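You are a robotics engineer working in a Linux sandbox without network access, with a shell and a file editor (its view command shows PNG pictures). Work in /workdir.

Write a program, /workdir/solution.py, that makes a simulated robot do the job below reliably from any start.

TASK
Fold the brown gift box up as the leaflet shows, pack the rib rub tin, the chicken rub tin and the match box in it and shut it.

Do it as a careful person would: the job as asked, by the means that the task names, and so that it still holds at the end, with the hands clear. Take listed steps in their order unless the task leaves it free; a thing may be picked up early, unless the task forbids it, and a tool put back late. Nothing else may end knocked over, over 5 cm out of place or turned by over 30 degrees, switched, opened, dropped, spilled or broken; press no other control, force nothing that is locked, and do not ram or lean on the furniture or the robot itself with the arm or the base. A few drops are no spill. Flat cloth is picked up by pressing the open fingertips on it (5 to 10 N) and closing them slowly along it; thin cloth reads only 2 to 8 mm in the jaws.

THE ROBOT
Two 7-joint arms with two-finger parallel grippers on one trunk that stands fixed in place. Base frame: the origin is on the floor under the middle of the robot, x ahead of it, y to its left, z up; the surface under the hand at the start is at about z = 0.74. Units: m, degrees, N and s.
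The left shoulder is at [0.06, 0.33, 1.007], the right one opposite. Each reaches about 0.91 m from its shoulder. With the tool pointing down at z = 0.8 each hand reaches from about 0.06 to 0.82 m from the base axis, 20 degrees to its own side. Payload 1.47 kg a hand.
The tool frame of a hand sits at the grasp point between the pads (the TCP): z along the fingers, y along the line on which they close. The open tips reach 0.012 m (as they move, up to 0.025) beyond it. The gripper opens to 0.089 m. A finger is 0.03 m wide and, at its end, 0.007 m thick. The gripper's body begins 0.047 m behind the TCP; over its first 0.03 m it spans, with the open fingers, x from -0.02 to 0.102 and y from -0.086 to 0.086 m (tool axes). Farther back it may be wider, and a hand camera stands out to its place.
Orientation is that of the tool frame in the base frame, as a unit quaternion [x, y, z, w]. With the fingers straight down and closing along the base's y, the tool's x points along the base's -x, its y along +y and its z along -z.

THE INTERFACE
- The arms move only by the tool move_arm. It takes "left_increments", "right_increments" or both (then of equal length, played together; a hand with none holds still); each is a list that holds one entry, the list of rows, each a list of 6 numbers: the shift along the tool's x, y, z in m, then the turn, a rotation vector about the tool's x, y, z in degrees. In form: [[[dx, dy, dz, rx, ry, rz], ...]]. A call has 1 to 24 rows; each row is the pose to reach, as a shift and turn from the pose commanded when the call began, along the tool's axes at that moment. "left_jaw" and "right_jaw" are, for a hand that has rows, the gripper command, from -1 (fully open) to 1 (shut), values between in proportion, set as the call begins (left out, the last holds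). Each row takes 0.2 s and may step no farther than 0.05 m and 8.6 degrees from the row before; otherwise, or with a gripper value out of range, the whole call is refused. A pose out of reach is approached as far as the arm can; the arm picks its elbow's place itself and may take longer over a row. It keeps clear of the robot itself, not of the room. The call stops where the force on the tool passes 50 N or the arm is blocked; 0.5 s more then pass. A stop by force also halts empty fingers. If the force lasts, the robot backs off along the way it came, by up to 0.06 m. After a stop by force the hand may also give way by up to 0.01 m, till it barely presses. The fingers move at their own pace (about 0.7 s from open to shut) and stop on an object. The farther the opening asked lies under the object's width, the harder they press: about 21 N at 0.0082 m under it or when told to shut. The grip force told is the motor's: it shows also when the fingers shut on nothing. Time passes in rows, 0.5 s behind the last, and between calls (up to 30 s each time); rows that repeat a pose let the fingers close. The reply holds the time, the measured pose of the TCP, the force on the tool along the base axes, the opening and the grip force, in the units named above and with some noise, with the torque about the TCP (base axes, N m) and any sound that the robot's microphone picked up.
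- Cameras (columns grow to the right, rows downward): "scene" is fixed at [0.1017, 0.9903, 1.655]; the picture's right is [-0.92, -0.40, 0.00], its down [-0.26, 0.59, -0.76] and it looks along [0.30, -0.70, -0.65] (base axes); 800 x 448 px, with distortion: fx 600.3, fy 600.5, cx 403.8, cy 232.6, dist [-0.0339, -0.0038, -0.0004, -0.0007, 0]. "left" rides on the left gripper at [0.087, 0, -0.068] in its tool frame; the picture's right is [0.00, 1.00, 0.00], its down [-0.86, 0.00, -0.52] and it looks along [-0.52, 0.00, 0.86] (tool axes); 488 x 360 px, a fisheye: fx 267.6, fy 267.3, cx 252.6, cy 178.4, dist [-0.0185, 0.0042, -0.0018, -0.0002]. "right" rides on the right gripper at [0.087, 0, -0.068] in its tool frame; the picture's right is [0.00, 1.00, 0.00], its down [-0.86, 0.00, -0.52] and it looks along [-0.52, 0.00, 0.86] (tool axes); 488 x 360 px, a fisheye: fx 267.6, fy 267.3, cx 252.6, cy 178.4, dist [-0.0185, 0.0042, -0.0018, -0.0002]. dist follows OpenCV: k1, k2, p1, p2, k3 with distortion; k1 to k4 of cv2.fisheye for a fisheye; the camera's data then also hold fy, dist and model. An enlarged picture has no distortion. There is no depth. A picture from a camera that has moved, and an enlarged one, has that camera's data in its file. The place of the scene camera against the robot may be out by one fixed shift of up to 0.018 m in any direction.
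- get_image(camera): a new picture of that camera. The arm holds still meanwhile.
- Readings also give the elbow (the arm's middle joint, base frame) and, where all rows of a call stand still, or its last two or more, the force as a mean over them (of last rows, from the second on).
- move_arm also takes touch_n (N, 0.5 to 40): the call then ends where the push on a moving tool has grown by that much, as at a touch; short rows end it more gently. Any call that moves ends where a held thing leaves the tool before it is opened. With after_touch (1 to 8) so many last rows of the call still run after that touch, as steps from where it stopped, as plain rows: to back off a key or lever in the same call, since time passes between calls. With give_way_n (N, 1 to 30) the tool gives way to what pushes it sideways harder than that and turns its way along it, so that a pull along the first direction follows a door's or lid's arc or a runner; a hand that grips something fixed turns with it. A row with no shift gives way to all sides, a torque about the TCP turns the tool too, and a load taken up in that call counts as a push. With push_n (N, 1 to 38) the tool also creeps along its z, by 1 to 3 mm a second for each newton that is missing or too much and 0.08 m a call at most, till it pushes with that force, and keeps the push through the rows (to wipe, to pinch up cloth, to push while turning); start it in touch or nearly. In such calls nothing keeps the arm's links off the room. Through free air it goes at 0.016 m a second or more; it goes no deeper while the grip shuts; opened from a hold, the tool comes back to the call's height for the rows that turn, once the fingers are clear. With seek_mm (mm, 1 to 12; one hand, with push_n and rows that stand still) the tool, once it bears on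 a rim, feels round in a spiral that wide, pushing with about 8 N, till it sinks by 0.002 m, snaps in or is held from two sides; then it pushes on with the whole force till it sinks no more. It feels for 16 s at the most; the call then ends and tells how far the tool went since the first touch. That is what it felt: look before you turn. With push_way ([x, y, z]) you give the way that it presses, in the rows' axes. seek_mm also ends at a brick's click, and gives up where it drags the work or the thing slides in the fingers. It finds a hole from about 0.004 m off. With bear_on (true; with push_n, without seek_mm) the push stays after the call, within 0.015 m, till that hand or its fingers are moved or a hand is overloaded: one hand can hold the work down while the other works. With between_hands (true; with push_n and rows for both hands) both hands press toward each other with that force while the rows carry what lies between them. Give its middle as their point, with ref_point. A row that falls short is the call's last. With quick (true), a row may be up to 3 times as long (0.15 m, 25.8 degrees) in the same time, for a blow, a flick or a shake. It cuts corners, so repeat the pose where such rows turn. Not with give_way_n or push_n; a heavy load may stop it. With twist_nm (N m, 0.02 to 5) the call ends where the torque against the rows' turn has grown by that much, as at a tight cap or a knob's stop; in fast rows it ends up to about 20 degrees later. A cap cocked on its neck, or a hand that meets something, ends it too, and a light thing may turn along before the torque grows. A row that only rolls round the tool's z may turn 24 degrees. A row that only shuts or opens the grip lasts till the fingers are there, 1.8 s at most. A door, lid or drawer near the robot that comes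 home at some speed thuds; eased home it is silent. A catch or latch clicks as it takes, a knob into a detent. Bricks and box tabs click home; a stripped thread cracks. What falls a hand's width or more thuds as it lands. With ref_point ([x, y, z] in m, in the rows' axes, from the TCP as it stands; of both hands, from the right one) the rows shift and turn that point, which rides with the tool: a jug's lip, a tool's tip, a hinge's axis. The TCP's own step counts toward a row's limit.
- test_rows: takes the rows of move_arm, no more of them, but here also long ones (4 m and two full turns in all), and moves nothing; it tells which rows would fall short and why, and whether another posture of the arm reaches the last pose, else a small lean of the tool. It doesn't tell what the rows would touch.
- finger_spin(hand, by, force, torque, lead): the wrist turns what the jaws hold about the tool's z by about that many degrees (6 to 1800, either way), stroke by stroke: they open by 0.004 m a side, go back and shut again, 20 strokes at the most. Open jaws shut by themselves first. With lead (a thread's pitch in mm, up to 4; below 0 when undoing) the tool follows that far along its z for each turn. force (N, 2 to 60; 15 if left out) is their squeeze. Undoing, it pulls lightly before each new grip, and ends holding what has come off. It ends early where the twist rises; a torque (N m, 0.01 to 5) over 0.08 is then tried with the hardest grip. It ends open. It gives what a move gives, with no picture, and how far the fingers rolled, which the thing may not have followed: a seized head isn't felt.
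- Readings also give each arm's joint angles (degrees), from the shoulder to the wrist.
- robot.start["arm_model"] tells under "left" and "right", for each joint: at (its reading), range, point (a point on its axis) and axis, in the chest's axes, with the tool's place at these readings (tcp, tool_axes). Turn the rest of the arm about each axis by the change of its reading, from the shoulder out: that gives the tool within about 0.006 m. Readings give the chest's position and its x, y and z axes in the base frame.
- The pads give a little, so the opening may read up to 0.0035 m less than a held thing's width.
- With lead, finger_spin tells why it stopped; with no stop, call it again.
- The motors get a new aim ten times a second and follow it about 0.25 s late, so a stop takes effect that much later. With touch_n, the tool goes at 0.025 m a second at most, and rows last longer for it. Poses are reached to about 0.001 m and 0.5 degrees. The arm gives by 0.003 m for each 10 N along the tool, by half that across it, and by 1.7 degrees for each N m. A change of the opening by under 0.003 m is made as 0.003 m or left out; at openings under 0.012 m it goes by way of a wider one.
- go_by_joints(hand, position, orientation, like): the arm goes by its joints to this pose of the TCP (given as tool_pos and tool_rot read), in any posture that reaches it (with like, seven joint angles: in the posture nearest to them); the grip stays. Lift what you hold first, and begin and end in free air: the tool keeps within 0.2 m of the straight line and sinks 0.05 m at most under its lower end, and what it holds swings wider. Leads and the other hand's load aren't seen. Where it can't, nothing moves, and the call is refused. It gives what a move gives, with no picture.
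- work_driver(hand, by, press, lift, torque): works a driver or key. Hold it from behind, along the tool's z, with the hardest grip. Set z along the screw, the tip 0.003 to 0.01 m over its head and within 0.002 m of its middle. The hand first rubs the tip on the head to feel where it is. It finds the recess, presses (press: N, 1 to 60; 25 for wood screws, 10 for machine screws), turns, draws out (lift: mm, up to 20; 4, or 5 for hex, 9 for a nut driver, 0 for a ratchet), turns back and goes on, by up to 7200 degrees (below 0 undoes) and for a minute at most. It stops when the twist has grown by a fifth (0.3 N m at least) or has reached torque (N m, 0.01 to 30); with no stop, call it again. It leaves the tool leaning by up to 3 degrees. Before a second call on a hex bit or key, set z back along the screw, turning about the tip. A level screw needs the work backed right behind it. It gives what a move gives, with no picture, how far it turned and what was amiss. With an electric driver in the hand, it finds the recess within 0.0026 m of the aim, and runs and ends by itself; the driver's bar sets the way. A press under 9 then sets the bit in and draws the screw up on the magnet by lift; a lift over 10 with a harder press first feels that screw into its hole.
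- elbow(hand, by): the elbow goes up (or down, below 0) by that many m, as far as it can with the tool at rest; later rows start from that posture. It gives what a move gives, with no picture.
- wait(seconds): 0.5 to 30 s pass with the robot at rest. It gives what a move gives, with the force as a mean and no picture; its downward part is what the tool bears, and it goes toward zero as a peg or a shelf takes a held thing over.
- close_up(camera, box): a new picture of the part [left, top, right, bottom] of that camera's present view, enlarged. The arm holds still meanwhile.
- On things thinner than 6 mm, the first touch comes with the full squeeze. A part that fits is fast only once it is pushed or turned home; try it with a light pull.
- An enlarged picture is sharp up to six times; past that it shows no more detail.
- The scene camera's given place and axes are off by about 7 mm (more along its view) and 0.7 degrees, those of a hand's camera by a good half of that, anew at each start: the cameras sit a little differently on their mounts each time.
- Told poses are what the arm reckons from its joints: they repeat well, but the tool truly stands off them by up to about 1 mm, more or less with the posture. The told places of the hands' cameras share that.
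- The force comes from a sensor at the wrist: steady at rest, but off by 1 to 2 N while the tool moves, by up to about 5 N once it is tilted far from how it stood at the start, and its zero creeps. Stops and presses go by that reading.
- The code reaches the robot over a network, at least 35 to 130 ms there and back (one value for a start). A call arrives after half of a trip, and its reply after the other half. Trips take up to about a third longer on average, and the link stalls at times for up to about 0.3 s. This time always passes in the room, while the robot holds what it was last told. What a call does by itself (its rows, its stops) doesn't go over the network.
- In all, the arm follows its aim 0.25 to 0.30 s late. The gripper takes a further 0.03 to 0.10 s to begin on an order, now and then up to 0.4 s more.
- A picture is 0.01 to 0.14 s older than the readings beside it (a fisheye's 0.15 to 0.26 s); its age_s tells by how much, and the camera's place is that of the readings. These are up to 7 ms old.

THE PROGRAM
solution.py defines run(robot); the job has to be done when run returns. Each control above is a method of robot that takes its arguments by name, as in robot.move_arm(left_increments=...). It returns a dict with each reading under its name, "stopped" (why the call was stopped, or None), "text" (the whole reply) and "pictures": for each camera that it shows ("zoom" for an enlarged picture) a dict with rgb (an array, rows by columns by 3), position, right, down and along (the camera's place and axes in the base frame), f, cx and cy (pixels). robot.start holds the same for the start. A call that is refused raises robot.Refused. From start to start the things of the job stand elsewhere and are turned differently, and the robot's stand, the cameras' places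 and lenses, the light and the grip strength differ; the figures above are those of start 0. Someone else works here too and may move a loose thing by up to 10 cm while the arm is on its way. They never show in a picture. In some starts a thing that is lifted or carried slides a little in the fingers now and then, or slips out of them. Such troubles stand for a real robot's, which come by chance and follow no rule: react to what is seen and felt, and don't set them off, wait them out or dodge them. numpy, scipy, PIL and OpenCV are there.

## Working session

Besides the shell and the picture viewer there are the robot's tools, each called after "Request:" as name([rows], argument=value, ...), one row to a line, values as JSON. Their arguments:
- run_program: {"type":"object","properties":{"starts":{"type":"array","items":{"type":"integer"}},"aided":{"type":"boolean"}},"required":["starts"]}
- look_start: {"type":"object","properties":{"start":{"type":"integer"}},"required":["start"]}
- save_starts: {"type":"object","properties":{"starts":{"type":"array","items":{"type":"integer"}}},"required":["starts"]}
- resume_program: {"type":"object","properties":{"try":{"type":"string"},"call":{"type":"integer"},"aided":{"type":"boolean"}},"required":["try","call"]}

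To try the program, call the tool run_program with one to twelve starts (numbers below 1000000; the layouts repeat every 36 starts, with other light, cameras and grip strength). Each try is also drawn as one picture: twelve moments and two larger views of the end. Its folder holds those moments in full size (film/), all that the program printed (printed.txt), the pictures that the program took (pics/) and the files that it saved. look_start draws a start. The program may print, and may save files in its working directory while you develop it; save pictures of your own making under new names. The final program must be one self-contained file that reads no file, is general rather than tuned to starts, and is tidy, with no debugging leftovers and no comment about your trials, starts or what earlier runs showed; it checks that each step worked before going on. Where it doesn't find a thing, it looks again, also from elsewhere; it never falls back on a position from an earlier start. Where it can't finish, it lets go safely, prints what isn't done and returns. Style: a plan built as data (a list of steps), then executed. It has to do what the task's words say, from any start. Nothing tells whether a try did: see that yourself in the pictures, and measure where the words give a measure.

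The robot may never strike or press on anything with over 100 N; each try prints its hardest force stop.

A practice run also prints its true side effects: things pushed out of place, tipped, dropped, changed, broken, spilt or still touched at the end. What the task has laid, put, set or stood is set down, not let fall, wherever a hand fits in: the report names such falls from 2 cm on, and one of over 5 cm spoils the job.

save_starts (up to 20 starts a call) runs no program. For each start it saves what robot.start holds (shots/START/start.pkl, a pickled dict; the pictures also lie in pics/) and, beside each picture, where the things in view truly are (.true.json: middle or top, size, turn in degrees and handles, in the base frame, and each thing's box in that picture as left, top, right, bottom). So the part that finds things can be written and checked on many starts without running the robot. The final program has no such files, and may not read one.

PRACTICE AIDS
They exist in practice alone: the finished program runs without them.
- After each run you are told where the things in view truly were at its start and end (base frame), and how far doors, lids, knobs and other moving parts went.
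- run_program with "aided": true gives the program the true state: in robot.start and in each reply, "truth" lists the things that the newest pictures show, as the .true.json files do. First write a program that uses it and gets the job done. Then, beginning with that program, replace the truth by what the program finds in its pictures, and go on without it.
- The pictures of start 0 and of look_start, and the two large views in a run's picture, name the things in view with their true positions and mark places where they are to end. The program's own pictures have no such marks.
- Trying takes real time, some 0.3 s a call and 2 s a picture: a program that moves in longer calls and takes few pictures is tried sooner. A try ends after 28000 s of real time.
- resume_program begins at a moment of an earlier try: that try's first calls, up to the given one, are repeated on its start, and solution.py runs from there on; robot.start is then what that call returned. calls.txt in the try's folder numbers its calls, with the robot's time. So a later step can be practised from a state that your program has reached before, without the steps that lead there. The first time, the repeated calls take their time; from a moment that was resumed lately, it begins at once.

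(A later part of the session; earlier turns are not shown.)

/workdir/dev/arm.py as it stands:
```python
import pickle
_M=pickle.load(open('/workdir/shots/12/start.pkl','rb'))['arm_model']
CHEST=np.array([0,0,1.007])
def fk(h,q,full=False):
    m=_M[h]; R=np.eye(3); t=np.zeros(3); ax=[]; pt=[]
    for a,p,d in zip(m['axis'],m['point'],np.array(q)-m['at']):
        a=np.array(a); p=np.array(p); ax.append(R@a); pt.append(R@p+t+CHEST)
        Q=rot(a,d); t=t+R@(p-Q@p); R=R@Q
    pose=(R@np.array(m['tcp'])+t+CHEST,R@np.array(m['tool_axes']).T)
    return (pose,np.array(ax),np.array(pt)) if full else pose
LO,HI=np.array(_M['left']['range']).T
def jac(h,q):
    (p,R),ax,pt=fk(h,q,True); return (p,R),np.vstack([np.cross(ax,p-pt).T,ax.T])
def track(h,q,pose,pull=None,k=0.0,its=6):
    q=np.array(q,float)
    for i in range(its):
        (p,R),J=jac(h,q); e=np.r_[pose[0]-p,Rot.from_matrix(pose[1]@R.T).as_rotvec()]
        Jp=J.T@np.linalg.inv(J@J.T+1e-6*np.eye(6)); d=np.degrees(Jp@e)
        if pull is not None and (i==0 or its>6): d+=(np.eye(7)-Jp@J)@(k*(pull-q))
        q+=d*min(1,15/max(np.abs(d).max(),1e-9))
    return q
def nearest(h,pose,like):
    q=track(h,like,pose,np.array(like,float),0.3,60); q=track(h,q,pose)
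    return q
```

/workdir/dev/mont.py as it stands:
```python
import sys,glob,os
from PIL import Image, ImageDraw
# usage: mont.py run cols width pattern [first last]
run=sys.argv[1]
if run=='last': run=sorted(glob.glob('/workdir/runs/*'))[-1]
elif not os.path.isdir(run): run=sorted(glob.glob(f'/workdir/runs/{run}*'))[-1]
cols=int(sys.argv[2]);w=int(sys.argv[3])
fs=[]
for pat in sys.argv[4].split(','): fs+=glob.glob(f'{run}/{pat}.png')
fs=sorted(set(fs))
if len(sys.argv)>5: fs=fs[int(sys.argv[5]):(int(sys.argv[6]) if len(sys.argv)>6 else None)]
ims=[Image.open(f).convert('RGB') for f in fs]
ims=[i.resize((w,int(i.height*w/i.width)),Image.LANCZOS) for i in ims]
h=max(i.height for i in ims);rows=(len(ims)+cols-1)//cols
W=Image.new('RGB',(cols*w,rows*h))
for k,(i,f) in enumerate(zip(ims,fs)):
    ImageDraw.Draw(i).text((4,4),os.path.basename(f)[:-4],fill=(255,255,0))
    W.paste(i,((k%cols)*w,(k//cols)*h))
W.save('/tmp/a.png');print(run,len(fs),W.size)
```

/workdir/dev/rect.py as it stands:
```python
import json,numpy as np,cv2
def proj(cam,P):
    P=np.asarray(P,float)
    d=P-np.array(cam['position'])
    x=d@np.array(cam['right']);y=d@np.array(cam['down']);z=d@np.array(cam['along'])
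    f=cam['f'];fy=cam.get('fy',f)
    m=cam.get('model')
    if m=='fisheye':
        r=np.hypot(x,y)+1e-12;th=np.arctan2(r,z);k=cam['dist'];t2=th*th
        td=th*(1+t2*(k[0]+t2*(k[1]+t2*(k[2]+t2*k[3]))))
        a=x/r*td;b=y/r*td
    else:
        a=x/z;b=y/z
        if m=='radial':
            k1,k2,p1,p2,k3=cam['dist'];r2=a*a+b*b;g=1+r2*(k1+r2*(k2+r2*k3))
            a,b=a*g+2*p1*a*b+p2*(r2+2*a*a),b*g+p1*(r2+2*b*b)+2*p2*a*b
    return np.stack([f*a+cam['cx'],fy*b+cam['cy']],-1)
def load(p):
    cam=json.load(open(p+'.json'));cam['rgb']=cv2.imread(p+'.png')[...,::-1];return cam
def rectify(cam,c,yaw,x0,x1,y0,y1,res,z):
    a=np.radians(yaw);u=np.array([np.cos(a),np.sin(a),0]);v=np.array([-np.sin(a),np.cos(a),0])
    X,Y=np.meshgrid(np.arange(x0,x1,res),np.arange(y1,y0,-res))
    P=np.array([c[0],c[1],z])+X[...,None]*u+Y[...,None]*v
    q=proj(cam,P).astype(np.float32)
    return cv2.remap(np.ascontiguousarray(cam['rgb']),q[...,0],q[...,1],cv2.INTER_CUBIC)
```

View /workdir/start0/pics/000_scene.png

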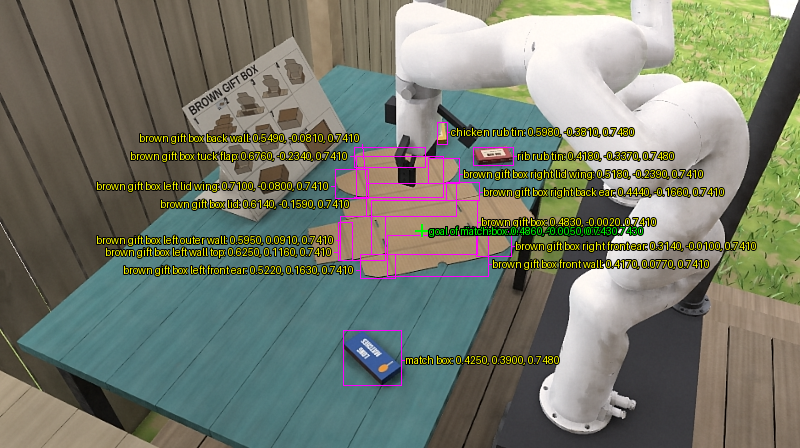

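```bash
cd /workdir; ls pics | head -30; ls runs/003_start4 runs/003_start4/pics runs/021_start12; cat runs/021_start12/printed.txt | cut -c1-220 | head -80; python3 -c "
import json
d=json.load(open('shots/12/pics/000_scene.true.json'))
print(d.keys())
for t in d['things'][:40]: print(json.dumps(t)[:420])
"
```

```text
runs/003_start4:
calls.txt
film
film.png
pics
printed.txt
solution.py

runs/003_start4/pics:
000_left.json
000_left.png
000_right.json
000_right.png
000_scene.json
000_scene.png
001_zoom.json
001_zoom.png
002_zoom.json
002_zoom.png
003_zoom.json
003_zoom.png
004_zoom.json
004_zoom.png
005_zoom.json
005_zoom.png
006_zoom.json
006_zoom.png
007_zoom.json
007_zoom.png
008_zoom.json
008_zoom.png
010_zoom.json
010_zoom.png
011_left.json
011_left.png

runs/021_start12:
calls.txt
film
film.png
log.jsonl
pics
printed.txt
solution.py
#2 drag [0.487, -0.042, 0.741] -94.0 0 
#7[up] l err=[-1.  -8.7 -3.9] 0.3 F=[-0.4 -0.5 -0.4] o=0.0 [  4   5  22 143  25  28   4]
#7 drag [0.431, -0.002, 0.742] -89.0 0 
#12 drag [0.428, -0.001, 0.741] -90.0 0 
#18 pinched [0.433, -0.001, 0.741] -88.0 0 fw=42.3
#19[away] l err=[  17.2 -229.1 -172.1] 25.0 F=[-0.5 -0.7 -0.4] o=48.8 [-10   4  40 143  43  27 -97]in row 3 (left hand): the held thing left the tool; the commanded pose is now
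#23 front [0.432, -0.003, 0.742] -89.0 0 fw=63.1
#25 reseat [0.435, -0.003, 0.742] -89.0 0 fw=66.7
#26 lifted [0.435, 0.002, 0.82] -88.0 18 fw=65.7
[0.634 0.136 0.821] [0.632, 0.125, 0.742]
#29 wing [0.435, 0.002, 0.821] -88.0 18 fw=66.6
#30[fold back] l err=[ 1.7  2.8 -0.1] 0.8 F=[3.4 1.  1.6] o=3.2 [ -39   47   36  110   67   74 -125]
#30[fold back] r err=[-2.1  0.7  3.4] 1.3 F=[-5.5 -2.1  0.9] o=3.2 [-91 -21 111 159 -64 -41  -4]
#30  [0.45, 0.001, 0.743] -87.0 2 bw=58.6 fw=71.0 l=10.3
#31[fold back] l err=[-1.6 -2.   2.1] 0.6 F=[-1.4 -4.7  5.5] o=3.2 [ -63   54   56  128   53   59 -176]
#31[fold back] r err=[0.5 1.1 3.6] 1.5 F=[-1.9  1.   1.4] o=2.9 [-101  -26  117  149  -69  -43    4]
#31  [0.501, 0.002, 0.742] -89.0 0 fw=67.8 l=-9.5 rlw=1.3
#32[fold back] l err=[-0.3 -0.4  0. ] 0.7 F=[-0.1 -2.3  3.2] o=2.9 [ -43   61   47   97   54   68 -113]
#32[fold back] r err=[-0.2  1.3  2.8] 1.0 F=[-1.   0.5  0. ] o=3.2 [-101  -27  117  149  -68  -43    3]
#32  [0.5, 0.002, 0.742] -89.0 0 bw=67.5 fw=67.6 llw=-1.0
#34 back [0.502, 0.002, 0.742] -89.0 0 bw=56.1 fw=67.1 llw=1.2
#36 ear in [0.502, 0.001, 0.742] -90.0 0 bw=19.9 fw=66.8 llw=1.2
#37 ear [0.502, 0.001, 0.742] -90.0 0 fw=66.8 llw=1.2
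#39 ear in [0.502, 0.002, 0.742] -89.0 0 bw=23.5 fw=66.6 lfe=135.6
#40 ear [0.502, 0.002, 0.742] -89.0 0 fw=66.7 lfe=68.6
#43[to hold] l err=[ 12.4 131.4  32.4] 14.9 F=[-0.5 -0.7  0.1] o=30.0 [ -36  -47   45  170   85   61 -148]
   >> to hold ["left hand out of reach, approached as far as the arm can: row 5 (row 5: the arm would meet the robot's body; short by 0.022 m and 7.0 degrees)"]
#44[onto hold] l err=[ -0.4 125.   29.3] 15.1 F=[-0.9 -0.7  0.2] o=30.0 [ -36  -26   56  164   99   43 -159]
#45[grip] l err=[ -0.6 125.   29.2] 15.1 F=[-0.8 -0.7  0. ] o=0.0 [ -36  -26   56  164   99   43 -159]
#45 held [0.489, -0.01, 0.769] -88.0 24 fw=54.3 lfe=68.5
#46[to ear] r err=[ 4.2 -4.7 18.1] 1.3 F=[ -5.9 -11.3  21.5] o=0.0 [-160  -67  140   83  -88  -77   34]
#47[ear] r err=[1.1 2.8 5.7] 0.9 F=[ 0.3 -0.2 -0.2] o=0.0 [-148  -56  138   95  -87  -73   36]
#47 ear in [0.487, 0.004, 0.771] -88.0 26 bw=26.2 lfe=68.4 rlw=1.1
#48[ear back] r err=[0.8 3.  6.3] 1.0 F=[ 0.5  0.  -0.3] o=0.0 [-158  -54  133   95  -95  -83   32]
#48 ear [0.487, 0.004, 0.771] -88.0 26 fw=54.3 lfe=68.4 rlw=1.1
#50 ear in [0.52, 0.059, 0.775] -91.0 30 bw=30.2 fw=54.3 lfe=68.4 rfe=1.4
#51 ear [0.522, 0.057, 0.775] -90.0 30 fw=54.3 lfe=68.3 rfe=1.4
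dict_keys(['time_s', 'things'])
{"name": "brown gift box", "centre": [0.487, -0.042, 0.741], "size": [0.216, 0.133, 0.003], "yaw": -94.0, "tilt": 0, "foot_top_z": [0.74, 0.743], "box": [369, 205, 430, 268]}
{"name": "rib rub tin", "centre": [0.479, -0.463, 0.748], "size": [0.094, 0.054, 0.016], "yaw": 100.0, "tilt": 0, "foot_top_z": [0.74, 0.756], "box": [375, 364, 411, 418]}
{"name": "brown gift box inside", "top": [0.491, -0.043, 0.743], "size": [0.172, 0.106], "yaw": -94.0}
{"name": "chicken rub tin", "centre": [0.592, -0.363, 0.748], "size": [0.094, 0.054, 0.016], "yaw": 80.0, "tilt": 0, "foot_top_z": [0.74, 0.756], "box": [433, 320, 466, 368]}
{"name": "match box", "centre": [0.486, 0.392, 0.748], "size": [0.11, 0.046, 0.016], "yaw": 79.0, "tilt": 0, "foot_top_z": [0.74, 0.756], "box": [393, 128, 414, 151]}
{"name": "brown gift box left outer wall", "centre": [0.498, 0.102, 0.741], "moves": "turns", "axis": [1.0, -0.08, 0.0], "pivot": [0.495, 0.066, 0.741], "now": 0.0, "shut_open": [90.0, 0.0], "box": [381, 188, 432, 207]}
{"name": "brown gift box left front ear", "centre": [0.396, 0.1, 0.741], "handles": [[0.402, 0.124, 0.741]], "moves": "turns", "axis": [1.0, -0.08, 0.0], "pivot": [0.392, 0.07, 0.741], "now": -0.0, "shut_open": [90.0, 0.0], "box": [356, 190, 383, 205]}
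{"name": "brown gift box left wall top", "centre": [0.501, 0.142, 0.741], "moves": "turns", "axis": [1.0, -0.08, 0.0], "pivot": [0.501, 0.138, 0.741], "now": 0.0, "shut_open": [90.0, 0.0], "box": [385, 186, 430, 191]}
{"name": "brown gift box left inner wall", "centre": [0.504, 0.181, 0.741], "handles": [[0.506, 0.209, 0.741]], "moves": "turns", "axis": [1.0, -0.08, 0.0], "pivot": [0.501, 0.145, 0.741], "now": 0.0, "shut_open": [90.0, 0.0], "box": [386, 171, 430, 189]}
{"name": "brown gift box left back ear", "centre": [0.599, 0.084, 0.741], "handles": [[0.597, 0.109, 0.741]], "moves": "turns", "axis": [1.0, -0.08, 0.0], "pivot": [0.598, 0.054, 0.741], "now": 0.0, "shut_open": [90.0, 0.0], "box": [431, 194, 455, 210]}
{"name": "brown gift box front wall", "centre": [0.384, -0.034, 0.741], "moves": "turns", "axis": [0.08, 1.0, 0.0], "pivot": [0.421, -0.037, 0.741], "now": 0.0, "shut_open": [90.0, 0.0], "box": [339, 203, 381, 262]}
{"name": "brown gift box back wall", "centre": [0.59, -0.05, 0.741], "moves": "turns", "axis": [-0.08, -1.0, 0.0], "pivot": [0.553, -0.048, 0.741], "now": -0.0, "shut_open": [90.0, 0.0], "box": [425, 208, 457, 269]}
{"name": "brown gift box right inner wall", "centre": [0.47, -0.266, 0.741], "handles": [[0.467, -0.294, 0.741]], "moves": "turns", "axis": [-1.0, 0.08, 0.0], "pivot": [0.472, -0.23, 0.741], "now": 0.0, "shut_open": [90.0, 0.0], "box": [361, 290, 421, 322]}
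{"name": "brown gift box right front ear", "centre": [0.375, -0.169, 0.741], "handles": [[0.377, -0.194, 0.741]], "moves": "turns", "axis": [-1.0, 0.08, 0.0], "pivot": [0.375, -0.139, 0.741], "now": -0.0, "shut_open": [90.0, 0.0], "box": [338, 260, 368, 283]}
{"name": "brown gift box left lid wing", "centre": [0.701, 0.066, 0.741], "handles": [[0.717, 0.093, 0.741]], "moves": "turns", "axis": [1.0, -0.08, 0.0], "pivot": [0.697, 0.039, 0.741], "now": 0.0, "shut_open": [90.0, 0.0], "box": [458, 198, 503, 214]}
{"name": "brown gift box right wall top", "centre": [0.473, -0.227, 0.741], "moves": "turns", "axis": [-1.0, 0.08, 0.0], "pivot": [0.473, -0.223, 0.741], "now": 0.0, "shut_open": [90.0, 0.0], "box": [365, 287, 421, 294]}
```

```bash
cd /workdir; python3 dev/mont.py 003 3 520 'pics/00[1-9]_zoom,pics/010_zoom'; cat runs/003_start4/solution.py | tail -25; python3 -c "
import json
d=json.load(open('shots/12/pics/000_scene.true.json'))
for t in d['things'][16:]: print(json.dumps(t)[:300])
"
```

```text
/workdir/runs/003_start4 9 (1560, 1560)
import numpy as np
from PIL import Image
def run(robot):
    print([k for k in dir(robot) if not k.startswith('_')])
    for t in robot.start.get('truth', []): print(t)
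    for i,b in enumerate([[50,10,350,290],[50,60,200,200],[180,10,330,150],[80,150,230,290],[200,90,350,230],[240,140,560,400],[400,40,580,220]]):
        r=robot.close_up(camera='scene',box=b)
        print(r['text'])
        p=r['pictures']['zoom']
        print({a:(b if a!='rgb' else b.shape) for a,b in p.items()})
    r=robot.close_up(camera='left',box=[0,180,488,360])
    print(r['text'])
    print({a:(b if a!='rgb' else b.shape) for a,b in r['pictures']['zoom'].items()})
    r=robot.move_arm(left_increments=[[[0,0,0,0,0,0]]*4],left_jaw=1)
    print(r['text'], list(r.keys()), list(r['pictures'].keys()))
    r=robot.close_up(camera='scene',box=[400,40,580,220])
    r=robot.get_image(camera='left')
```

View /tmp/a.png

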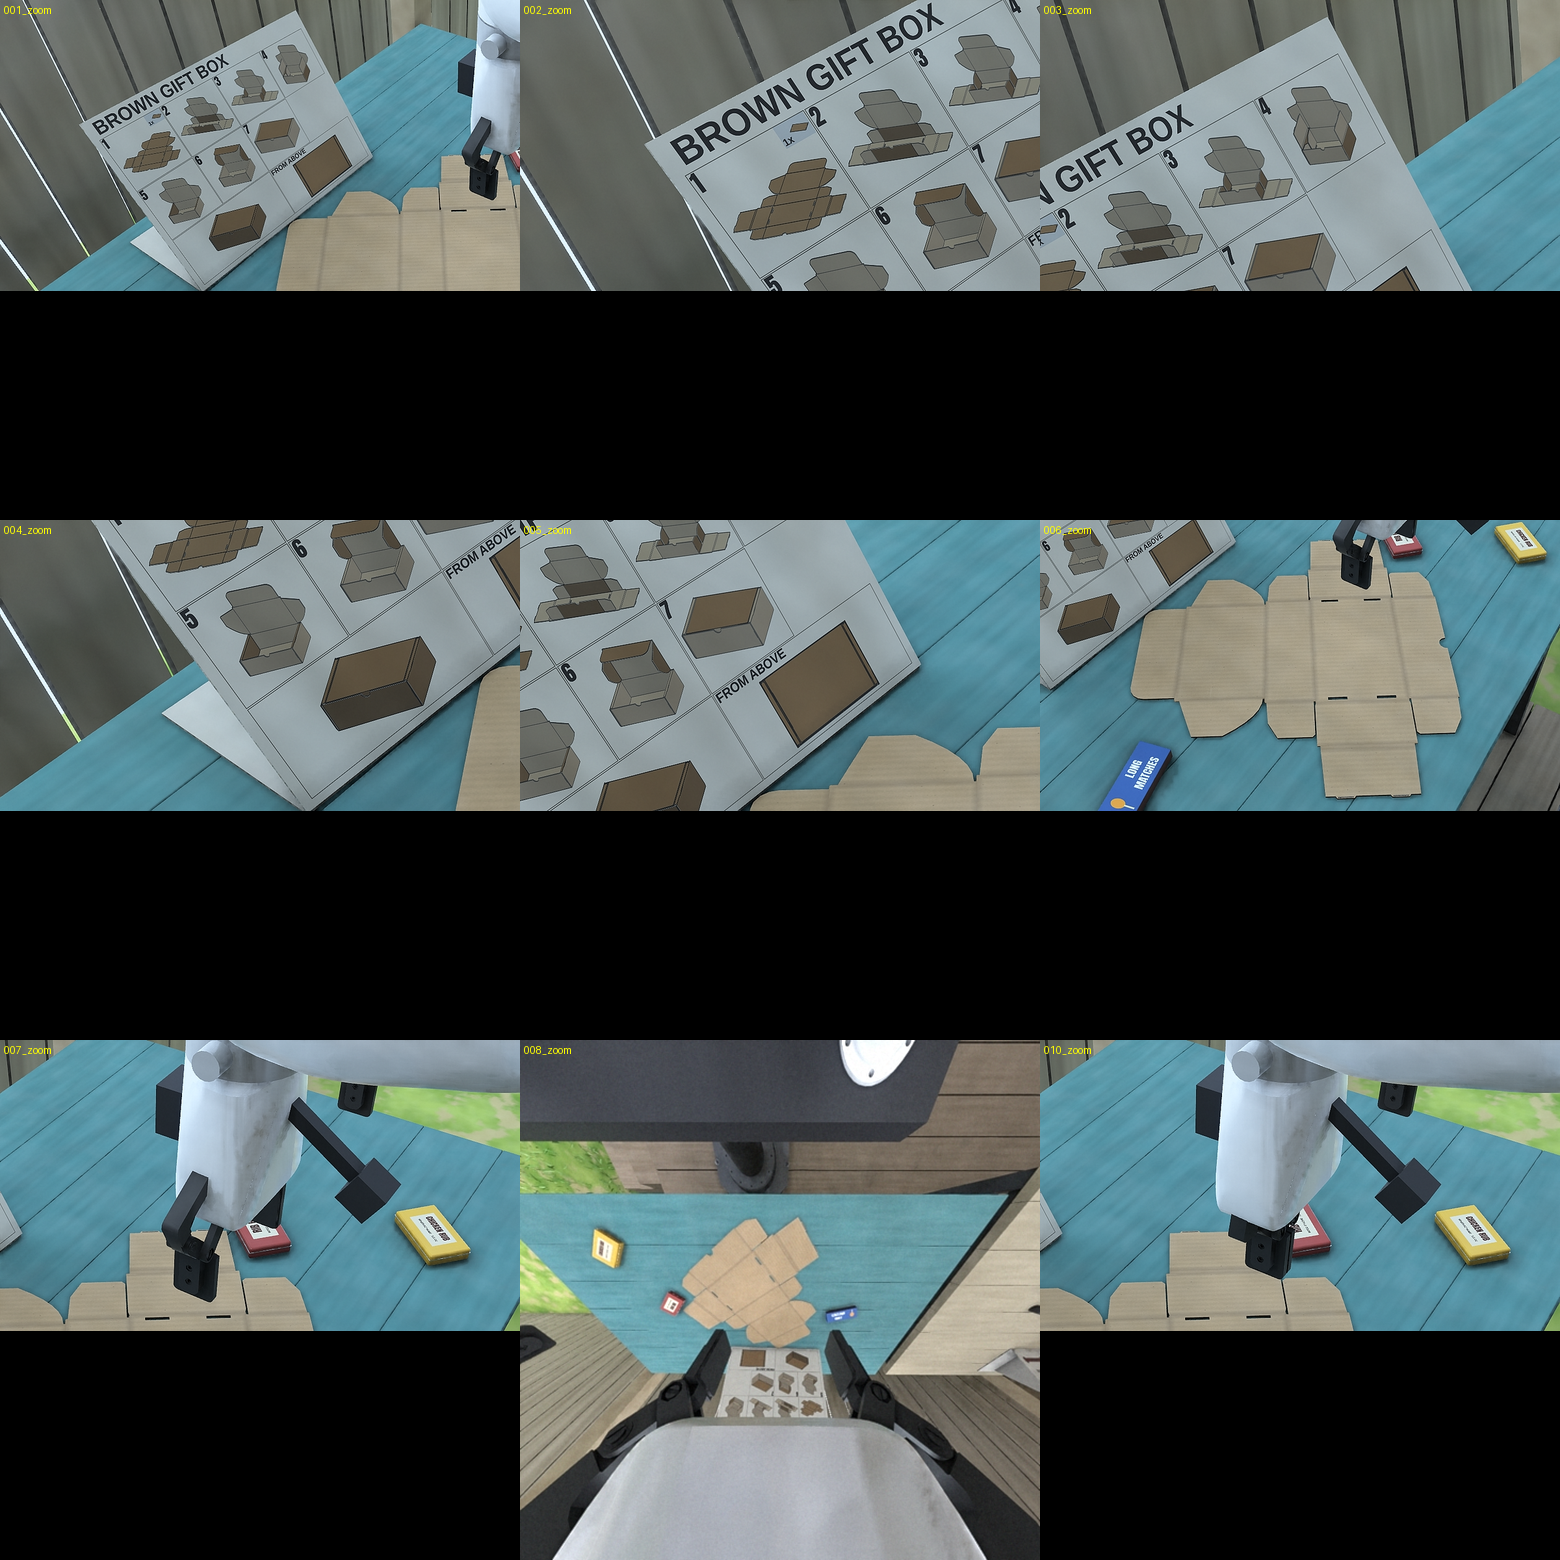

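```bash
cd /workdir; for i in 1 2 3 4; do echo "== e$i"; cut -c1-170 dev/e$i.py; done; for r in 004 005 006 007; do echo "== $r"; cut -c1-150 runs/${r}_start12/printed.txt | tail -14; done
```

```text
== e1
def run(robot):
    g=Rig(robot); t=g.tr['brown gift box']; B=Box(t['centre'],t['yaw'])
    Z=[200,130,560,350]
    # hands: closed; left camera to +Y(left) 
    RL=frame(B.V(0.35,-0.15,-1),B.V(-1,0,0))
    RR=frame(B.V(0,0,-1),B.V(1,0,0))
    d=lambda az: frame([0,0,-1],[np.cos(np.radians(az)),np.sin(np.radians(az)),0])
    pl=g.cmd['left'][0]; pr=g.cmd['right'][0]
    g.move(left=[(pl,d(270)),(pl,d(360)),(pl,d(80))],right=[(pr,d(90)),(pr,d(0)),(pr,d(-90))],jaws={'left':0,'right':0},tag='turn')
    g.move(left=[tip(B.P(-60,30,40),RL)],tag='over')
    g.move(left=[tip(B.P(-60,30,-5),RL)],touch_n=3,tag='touch')
    print(robot.__class__, g.r['text'])
    g.move(left=[g.cmd['left']]*4,push_n=15,bear_on=True,tag='hold')
    g.angles('held')
    g.move(right=[tip(B.P(60,-160,40),RR)],tag='over')
    g.move(right=[tip(B.P(60,-160,-5),RR)],touch_n=2,tag='touch')
    z0=g.meas('right')[0][2]
    p=g.cmd['right'][0].copy(); p[2]=z0+0.0005
    g.move(right=[(p,RR)]*2,tag='up')
    g.zoom(Z)
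    g.move(right=[(p+B.V(0,0.025,0),RR)],touch_n=3,tag='edge')
    g.angles('edge')
    p0=g.cmd['right'][0]
    arc=lambda a:(p0+B.V(0,0.073*(1-np.cos(np.radians(a))),0.073*np.sin(np.radians(a))),RR)
    last=0
    for a1 in (10,25,45):
        p0=g.cmd['right'][0]-(arc(last)[0]-p0)
        g.move(right=[arc(a) for a in np.linspace(last,a1,6)[1:]],push_n=4,push_way=B.V(0,1,0),tag=f'arc{a1}')
        g.angles(a1); last=a1
    g.zoom(Z); g.angles('zoom')
    for y in (-90,-72):
        g.move(right=[tip(B.P(60,y-8,50),RR)]*3,step=0.01,tag='push'); g.angles(y)
    g.zoom(Z); g.angles('zoom')
    g.move(right=[tip(B.P(60,-160,50),RR)],step=0.02,tag='back'); g.angles('back')
    for k in range(3):
        g.r=robot.wait(seconds=5); g.note(g.r); g.angles('wait')
    g.zoom(Z); g.angles('zoom')
== e2
def run(robot):
    g=Rig(robot); t=g.tr['brown gift box']; B=Box(t['centre'],t['yaw'])
    Z=[200,130,560,350]
    RR=frame(B.V(0,0,-1),B.V(1,0,0))
    p=g.cmd['right'][0].copy()
    g.move(right=[(p+B.V(0,0.011,0),RR)],step=0.005,tag='near')
    g.move(right=[g.cmd['right']]*5,push_n=5,push_way=B.V(0,1,0),tag='pre')
    g.angles('edge')
    p0=g.cmd['right'][0]
    arc=lambda a:(p0+B.V(0,0.073*(1-np.cos(np.radians(a))),0.073*np.sin(np.radians(a))),RR)
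    last=0
    for a1 in (3,10,25,45):
        p0=g.cmd['right'][0]-(arc(last)[0]-p0)
        g.move(right=[arc(a) for a in np.linspace(last,a1,6)[1:]],push_n=5,push_way=B.V(0,1,0),tag=f'arc{a1}')
        g.angles(a1); last=a1
    g.zoom(Z); g.angles('zoom')
    for y in (-90,-72):
        g.move(right=[tip(B.P(60,y-8,50),RR)]*3,step=0.01,tag='push'); g.angles(y)
    g.zoom(Z); g.angles('zoom')
    g.move(right=[tip(B.P(60,-160,50),RR)],step=0.02,tag='back'); g.angles('back')
    for k in range(2):
        g.r=robot.wait(seconds=5); g.note(g.r); g.angles('wait')
    g.zoom(Z); g.angles('zoom')
== e3
def run(robot):
    g=Rig(robot); g.verbose=False
    d=lambda az: frame([0,0,-1],[np.cos(np.radians(az)),np.sin(np.radians(az)),0])
    pl=g.cmd['left'][0]; pr=g.cmd['right'][0]
    g.move(left=[(pl,d(270)),(pl,d(360)),(pl,d(80))],right=[(pr,d(180))],jaws={'left':0.0889},tag='turn')
    # left camera looks horizontally toward -Y
    a=np.arctan2(0.518,0.855)
    RL=frame([0,-np.cos(a),np.sin(a)],[0,0,1])
    RL=frame([0,-np.cos(0.0),-0.0],[0,0,1])
    pL=np.array([0.45,0.10,0.93])
    g.verbose=True
    g.move(left=[(pL,RL)],tag='L')
    cam=pL+RL@np.array([0.087,0,-0.068]); al=RL@np.array([-0.518,0,0.855])
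    for az,o in ((180,0.03),(90,0.03),(180,0.0889),(180,0.0)):
        tgt=np.array([0.45,-0.10,cam[2]-0.015])
        g.move(right=[(tgt+[0,-0.08,0],d(az)),(tgt,d(az))]+[(tgt,d(az))]*3,jaws={'right':o},tag='R')
        c=g.pic('left')
        v=tgt-c['position']; x,y,z=v@c['right'],v@c['down'],v@c['along']; r=np.hypot(x,y); th=np.arctan2(r,z)
        u,w=c['cx']+c['f']*th*x/r,c['cy']+c['f']*th*y/r
        g.zoom([u-70,max(w-70,0),u+70,w+50],'left')
== e4
def run(robot):
    g=Rig(robot); t=g.tr['brown gift box']; B=Box(t['centre'],t['yaw'])
    Z=[200,130,560,350]
    O=0.0889
    R0=frame(B.V(0,0,-1),B.V(1,0,0))
    RR=rot(B.V(1,0,0),4)@R0
    sg=np.sign(RR[:,1]@B.V(0,-1,0)); off=(0,sg*O*500,0)
    T=lambda p,R=RR: tip(p,R,O,off)
    g.move(right=[T(B.P(60,-146,40))]*2,jaws={'right':O},tag='open')
    g.move(right=[T(B.P(60,-146,5))],tag='down')
    g.move(right=[g.cmd['right']]*8,push_n=3,push_way=-UP,tag='table')
    p,R=g.meas('right'); print('tip',p+R@(np.array([0,sg*O/2,tipz(O)])))
    g.move(right=[(p+UP*0.0003,RR)]*2,tag='up')
    g.move(right=[g.cmd['right']]*10,push_n=5,push_way=B.V(0,1,0),tag='pre')
    p,R=g.meas('right'); print('tip',B.R.T@(p+R@(np.array([0,sg*O/2,tipz(O)]))-B.c))
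    g.angles('edge')
    p0=g.cmd['right'][0]
    arc=lambda a:(p0+B.V(0,0.073*(1-np.cos(np.radians(a))),0.073*np.sin(np.radians(a))),RR)
    last=0
    for a1 in (3,10,25,45):
        p0=g.cmd['right'][0]-(arc(last)[0]-p0)
        g.move(right=[arc(a) for a in np.linspace(last,a1,6)[1:]],push_n=5,push_way=B.V(0,1,0),tag=f'arc{a1}')
        g.angles(a1); last=a1
    g.zoom(Z); g.angles('zoom')
    for y in (-90,-72):
        g.move(right=[T(B.P(60,y,50))]*3,step=0.01,tag='push'); g.angles(y)
    g.zoom(Z); g.angles('zoom')
    g.move(right=[T(B.P(60,-140,50))],step=0.02,tag='back'); g.angles('back')
    for k in range(2):
        g.r=robot.wait(seconds=5); g.note(g.r); g.angles('wait')
    g.zoom(Z); g.angles('zoom')
== 004
[push] t=28.8 r p=[ 0.3844 -0.0946  0.8144] err=[-0.7  0.4  0. ] rot=0.1 F=[ 0.16 -0.05  0.18] o=0.0 q=[  9   3  26 142  -2  35 131] 
   >> ['stops so far: 1, the hardest at 50 N']
ANG -90 [0.489, -0.044, 0.741] -94.0 0 {}
[push] t=30.2 r p=[ 0.4027 -0.0962  0.8138] err=[-0.3  0.1 -0.6] rot=0.1 F=[ 0.21  0.09 -0.14] o=0.0 q=[  9   5  25 140  -4  36 131] 
   >> ['stops so far: 1, the hardest at 50 N']
ANG -72 [0.489, -0.044, 0.741] -94.0 0 {}
ANG zoom [0.489, -0.044, 0.741] -94.0 0 {}
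[back] t=31.9 r p=[ 0.3228 -0.0906  0.8144] err=[-0.4  0.1  0. ] rot=0.0 F=[0.1 0.1 0.5] o=0.0 q=[ 13  -6  30 152   5  34 132] 
   >> ['stops so far: 1, the hardest at 50 N']
ANG back [0.489, -0.044, 0.741] -94.0 0 {}
ANG wait [0.489, -0.044, 0.741] -94.0 0 {}
ANG wait [0.489, -0.044, 0.741] -94.0 0 {}
ANG wait [0.489, -0.044, 0.741] -94.0 0 {}
ANG zoom [0.489, -0.044, 0.741] -94.0 0 {}
== 005
ANG 25 [0.489, -0.044, 0.741] -94.0 0 {}
[arc45] t=35.3 r p=[ 0.4461 -0.0988  0.8475] err=[10.  -0.7 -0.2] rot=0.2 F=[0.  0.2 0. ] o=0.0 q=[  7   7  24 131  -4  43 128] 
ANG 45 [0.489, -0.044, 0.741] -94.0 0 {}
ANG zoom [0.489, -0.044, 0.741] -94.0 0 {}
[push] t=38.0 r p=[ 0.3867 -0.0971  0.8144] err=[-0.4 -0.1  0. ] rot=0.4 F=[-0.21 -0.04 -0.01] o=0.0 q=[ 10   3  26 142  -3  35 132] 
ANG -90 [0.489, -0.044, 0.741] -94.0 0 {}
[push] t=39.4 r p=[ 0.4051 -0.0977  0.8144] err=[0.1 0.6 0. ] rot=0.4 F=[-0.15 -0.37  0.04] o=0.0 q=[  9   6  25 139  -4  36 131] 
ANG -72 [0.489, -0.044, 0.741] -94.0 0 {}
ANG zoom [0.489, -0.044, 0.741] -94.0 0 {}
[back] t=41.0 r p=[ 0.3251 -0.0927  0.8148] err=[-0.1 -0.   0.4] rot=0.5 F=[-0.1  0.   0.5] o=0.0 q=[ 14  -6  29 151   4  34 133] 
ANG back [0.489, -0.044, 0.741] -94.0 0 {}
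ANG wait [0.489, -0.044, 0.741] -94.0 0 {}
ANG wait [0.489, -0.044, 0.741] -94.0 0 {}
ANG zoom [0.489, -0.044, 0.741] -94.0 0 {}
== 006
ANG 25 [0.489, -0.044, 0.741] -94.0 0 {}
[arc45] t=30.5 r p=[ 0.401  -0.0953  0.8168] err=[ 9.8 -0.8  0.4] rot=0.3 F=[ 0.1 -0.2  0.4] o=0.0 q=[  9   5  26 140  -4  36 131] 
ANG 45 [0.489, -0.044, 0.741] -94.0 0 {}
ANG zoom [0.489, -0.044, 0.741] -94.0 0 {}
[push] t=32.1 r p=[ 0.3864 -0.097   0.8145] err=[0.3 0.  0.1] rot=0.2 F=[0.11 0.03 0.09] o=0.0 q=[  9   3  26 142  -2  35 131] 
ANG -90 [0.489, -0.044, 0.741] -94.0 0 {}
[push] t=33.6 r p=[ 0.4041 -0.0989  0.8141] err=[ 0.1 -0.6 -0.3] rot=0.2 F=[ 0.32 -0.34 -0.17] o=0.0 q=[  9   5  25 140  -4  36 131] 
ANG -72 [0.489, -0.044, 0.741] -94.0 0 {}
ANG zoom [0.489, -0.044, 0.741] -94.0 0 {}
[back] t=35.2 r p=[ 0.3241 -0.0932  0.8146] err=[-0.1 -0.5  0.2] rot=0.1 F=[-0.1  0.5  0. ] o=0.0 q=[ 13  -6  29 152   5  34 132] 
ANG back [0.489, -0.044, 0.741] -94.0 0 {}
ANG wait [0.489, -0.044, 0.741] -94.0 0 {}
ANG wait [0.489, -0.044, 0.741] -94.0 0 {}
ANG zoom [0.489, -0.044, 0.741] -94.0 0 {}
== 007
[L] t=13.2 l p=[0.4494 0.1008 0.9297] err=[-0.6  0.8 -0.3] rot=0.1 F=[-1.3 -1.7 -0.2] o=0.0888 q=[ -1  47  -2 119 -92 -92  14] 
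[R] t=15.6 r p=[ 0.4497 -0.0994  1.0021] err=[-0.3  0.6  0.1] rot=0.1 F=[0.06 0.47 0.11] o=0.0296 q=[  98  -10  -64  116  -10   69 -141] 
[R] t=20.0 r p=[ 0.4499 -0.0995  1.0016] err=[-0.1  0.5 -0.4] rot=0.2 F=[0.05 0.32 0.14] o=0.0296 q=[ 78  -6 -46 116  -5  68 -56] 
[R] t=24.4 r p=[ 0.4503 -0.0997  1.0022] err=[0.3 0.3 0.2] rot=0.2 F=[0.41 0.16 0.  ] o=0.0888 q=[  98  -10  -63  116  -10   69 -142] 
[R] t=26.7 r p=[ 0.4499 -0.0995  1.0019] err=[-0.1  0.5 -0.1] rot=0.2 F=[0.12 0.61 0.22] o=0.0 q=[  99  -11  -64  116  -10   69 -141] 
```

```bash
cd /workdir; cat dev/tops.py; python3 - <<'E'
exec(open('dev/lib1.py').read()); exec(open('dev/arm.py').read())
for h in HANDS:
    m=_M[h]; print(h)
    for k in ('at','range','point','axis','tcp'): print(k,np.round(np.array(m[k]),3).tolist())
import pickle
for s in range(0,36,5):
    d=pickle.load(open(f'shots/{s}/start.pkl','rb')); print(s,d['chest position'],d['left_tool_pos'],d['right_tool_pos'],np.round(d['left_joint angles']),np.round(d['right_joint angles']))
E
```

```text
from rect import *
import sys
def top(cam,res=0.004):
    X,Y=np.meshgrid(np.arange(0.0,1.2,res),np.arange(0.8,-0.8,-res))
    q=proj(cam,np.stack([X,Y,0*X+0.74],-1)).astype(np.float32)
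    return cv2.remap(np.ascontiguousarray(cam['rgb']),q[...,0],q[...,1],cv2.INTER_LINEAR)
ims=[]
for s in range(36):
    im=top(load(f'../shots/{s}/pics/000_scene'),0.006).copy()
    for x in (0.2,0.3,0.7,0.8): im[::4,int(x/0.006)]=(255,255,0)
    im[int(0.8/0.006),::4]=(255,255,0)
    cv2.putText(im,str(s),(2,14),0,0.5,(255,0,255),2)
    ims.append(im[:,10:190])
W=np.vstack([np.hstack(ims[i*9:i*9+9]) for i in range(4)])
cv2.imwrite('/tmp/a.png',W[...,::-1]);print(W.shape)
left
at [26.94, -3.21, 3.45, 118.86, 0.2, 64.32, -149.78]
range [[-175.0, 175.0], [-116.0, 118.0], [-175.0, 175.0], [-3.0, 181.0], [-175.0, 175.0], [-95.0, 178.0], [-175.0, 175.0]]
point [[0.06, 0.33, 0.0], [0.06, 0.33, 0.0], [0.045, 0.337, 0.292], [0.091, 0.311, 0.296], [0.386, 0.138, 0.217], [0.386, 0.138, 0.217], [0.452, 0.1, 0.12]]
axis [[0.0, 0.0, -1.0], [0.453, 0.892, 0.0], [0.05, -0.025, -0.998], [0.506, 0.863, 0.003], [-0.778, 0.455, 0.433], [0.505, 0.863, 0.0], [-0.0, 0.0, 1.0]]
tcp [0.452, 0.1, -0.03]
right
at [72.53, -46.03, -40.55, 126.43, -27.92, 91.55, -139.03]
range [[-175.0, 175.0], [-116.0, 118.0], [-175.0, 175.0], [-3.0, 181.0], [-175.0, 175.0], [-95.0, 178.0], [-175.0, 175.0]]
point [[0.06, -0.33, 0.0], [0.06, -0.33, 0.0], [-0.003, -0.531, 0.203], [0.038, -0.515, 0.232], [0.318, -0.319, 0.31], [0.318, -0.319, 0.31], [0.376, -0.269, 0.213]]
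axis [[0.0, 0.0, 1.0], [-0.954, 0.3, 0.0], [-0.216, -0.687, 0.694], [-0.589, 0.659, 0.468], [0.755, 0.656, 0.028], [-0.656, 0.755, -0.0], [0.001, 0.0, -1.0]]
tcp [0.376, -0.269, 0.063]
0 [-0.0002, 0.0002, 1.0069] [0.4334, 0.1632, 1.031] [0.59, -0.2832, 1.0095] [  40.  -14.  -14.  121.   -4.   73. -153.] [ -58.   38.   85.   94.  -38.   84. -149.]
5 [-0.0001, 0.0002, 1.007] [0.5633, 0.2105, 0.9777] [0.4007, -0.2311, 1.0652] [ 126.  -38.  -94.  102.  -38.   78. -140.] [  76.  -38.  -44.  123.  -25.   86. -139.]
10 [0.0002, 0.0, 1.007] [0.3892, 0.0426, 1.0626] [0.4801, -0.3434, 1.0312] [  33.   -8.    8.  110.    1.   78. -140.] [-78. -30.  62. 117.  27.  79. 155.]
15 [-0.0, 0.0001, 1.007] [0.4804, 0.2341, 1.0094] [0.4418, -0.2247, 0.9843] [  91.  -28.  -66.  118.  -26.   75. -145.] [  89.  -36.  -61.  127.  -32.   74. -137.]
20 [0.0001, 0.0, 1.0072] [0.4601, 0.0484, 0.9937] [0.4182, -0.3326, 1.0721] [  29.    3.    6.  109.   -0.   68. -145.] [-65. -39.  46. 121.  27.  88. 153.]
25 [0.0, -0.0001, 1.0072] [0.4317, 0.1669, 1.0118] [0.439, -0.1461, 1.0104] [  39.  -14.  -14.  124.   -4.   70. -153.] [  83.  -18.  -51.  121.  -15.   71. -142.]
30 [0.0, -0.0, 1.0071] [0.445, 0.1253, 1.0522] [0.4046, -0.2248, 1.0389] [  41.   -9.  -12.  112.   -2.   76. -150.] [  78.  -37.  -46.  126.  -26.   82. -138.]
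35 [-0.0002, 0.0001, 1.0069] [0.4802, 0.1075, 1.009] [0.47, -0.251, 1.0047] [  19.   -0.    9.  110.   -0.   70. -152.] [  95.  -40.  -66.  120.  -36.   81. -138.]
```

```bash
cd /workdir; for r in 006 008; do echo "== $r"; cut -c1-130 runs/${r}_start12/printed.txt | head -16; done; sed -n 1,12p dev/e5.py | cut -c1-170; python3 dev/tops.py >/dev/null 2>&1 || (cd dev; python3 tops.py)
```

```text
== 006
[near] t=22.0 r p=[ 0.3352 -0.0905  0.7658] err=[ 0.8 -0.3  0.2] rot=0.2 F=[-0.1  0.1  0.3] o=0.0 q=[ 12   6  28 151  -7  24 140] 
[pre] t=23.7 r p=[ 0.3421 -0.0906  0.7668] err=[ 7.7 -0.4  1.2] rot=0.2 F=[-1.5   0.09  3.08] o=0.0004 q=[ 12   7  27 150  -7  25 
ANG edge [0.489, -0.044, 0.742] -94.0 0 {}
[arc3] t=25.5 r p=[ 0.3486 -0.0915  0.7687] err=[ 6.2 -0.9 -1. ] rot=0.3 F=[ 0.5 -0.2  0.2] o=0.0 q=[ 12   7  27 149  -8  25 139] 
ANG 3 [0.489, -0.044, 0.741] -94.0 0 {}
[arc10] t=27.1 r p=[ 0.3605 -0.0927  0.7776] err=[11.  -1.2  0.1] rot=0.2 F=[0.1 0.1 0.1] o=0.0 q=[ 11   6  27 147  -6  28 137] 
ANG 10 [0.489, -0.044, 0.741] -94.0 0 {}
[arc25] t=28.8 r p=[ 0.3767 -0.0935  0.7956] err=[10.5 -0.4 -0.1] rot=0.2 F=[-0.1  0.   0. ] o=0.0 q=[ 10   5  26 144  -4  32 134]
ANG 25 [0.489, -0.044, 0.741] -94.0 0 {}
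[arc45] t=30.5 r p=[ 0.401  -0.0953  0.8168] err=[ 9.8 -0.8  0.4] rot=0.3 F=[ 0.1 -0.2  0.4] o=0.0 q=[  9   5  26 140  -4  36 131]
ANG 45 [0.489, -0.044, 0.741] -94.0 0 {}
ANG zoom [0.489, -0.044, 0.741] -94.0 0 {}
[push] t=32.1 r p=[ 0.3864 -0.097   0.8145] err=[0.3 0.  0.1] rot=0.2 F=[0.11 0.03 0.09] o=0.0 q=[  9   3  26 142  -2  35 131] 
ANG -90 [0.489, -0.044, 0.741] -94.0 0 {}
[push] t=33.6 r p=[ 0.4041 -0.0989  0.8141] err=[ 0.1 -0.6 -0.3] rot=0.2 F=[ 0.32 -0.34 -0.17] o=0.0 q=[  9   5  25 140  -4  36 13
ANG -72 [0.489, -0.044, 0.741] -94.0 0 {}
== 008
[open] r p=[381.9 -97.3 795.8] err=[ 0.3 -0.6  0.6] F=[0.5 0.2 0.2] 
[down] r p=[382.7 -97.3 760.3] err=[ 1.1 -0.6  0.1] F=[ 0.3 -0.1  0.2] 
[table] r p=[382.2 -97.3 755.7] err=[ 0.6 -0.6 -4.5] F=[-0.1 -0.5  1.8] 
tip [ 0.3388 -0.094   0.7406]
[up] r p=[382.2 -97.1 755.9] err=[ 0.   0.2 -0.1] F=[-1.  -0.8  3.6] 
[pre] r p=[387.9 -97.5 755.5] err=[ 5.7 -0.2 -0.5] F=[-2.4  0.3  4.3] 
tip [ 0.0603 -0.1396  0.0004]
ANG edge [0.488, -0.044, 0.741] -94.0 0 {}
[arc3] r p=[390.  -98.9 756.6] err=[ 1.6 -1.3 -1.4] F=[-3.1 -1.5 -0.4] 
ANG 3 [0.49, -0.045, 0.741] -94.0 0 {'front wall': 0.6}
[arc10] r p=[397.6 -98.1 768.1] err=[6.1 0.6 2.6] F=[ 0.3 -0.5  0.3] 
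ANG 10 [0.49, -0.045, 0.741] -93.0 0 {'front wall': 0.7}
[arc25] r p=[412.7 -99.3 785.8] err=[ 9.4 -0.9 -0.4] F=[ 0.  -0.2 -0.2] 
ANG 25 [0.49, -0.045, 0.741] -93.0 0 {'front wall': 0.7}
[arc45] r p=[ 438.6 -102.   806.6] err=[11.4 -1.7 -0. ] F=[0.1 0.3 0.2] 
ANG 45 [0.49, -0.045, 0.741] -93.0 0 {'front wall': 0.7}
def run(robot):
    g=Rig(robot); t=g.tr['brown gift box']; B=Box(t['centre'],-94.3)
    O=0.0889
    d=lambda az: frame([0,0,-1],[np.cos(np.radians(az)),np.sin(np.radians(az)),0])
    pl=g.cmd['left'][0]; pr=g.cmd['right'][0]
    g.verbose=False
    g.move(left=[(pl,d(270)),(pl,d(360))],right=[(pr,d(90)),(pr,d(0)),(pr,d(-90))],tag='turn')
    RL=frame(B.V(0,-0.4,-1),B.V(0,1,0))
    g.move(left=[tip(B.P(-20,50,40),RL,O),tip(B.P(-20,50,8),RL,O)],tag='over')
    g.verbose=True
    g.move(left=[g.cmd['left']]*8,push_n=20,push_way=-UP,bear_on=True,tag='hold')
    R0=frame(B.V(0,0,-1),B.V(1,0,0))
(1068, 1620, 3)
```

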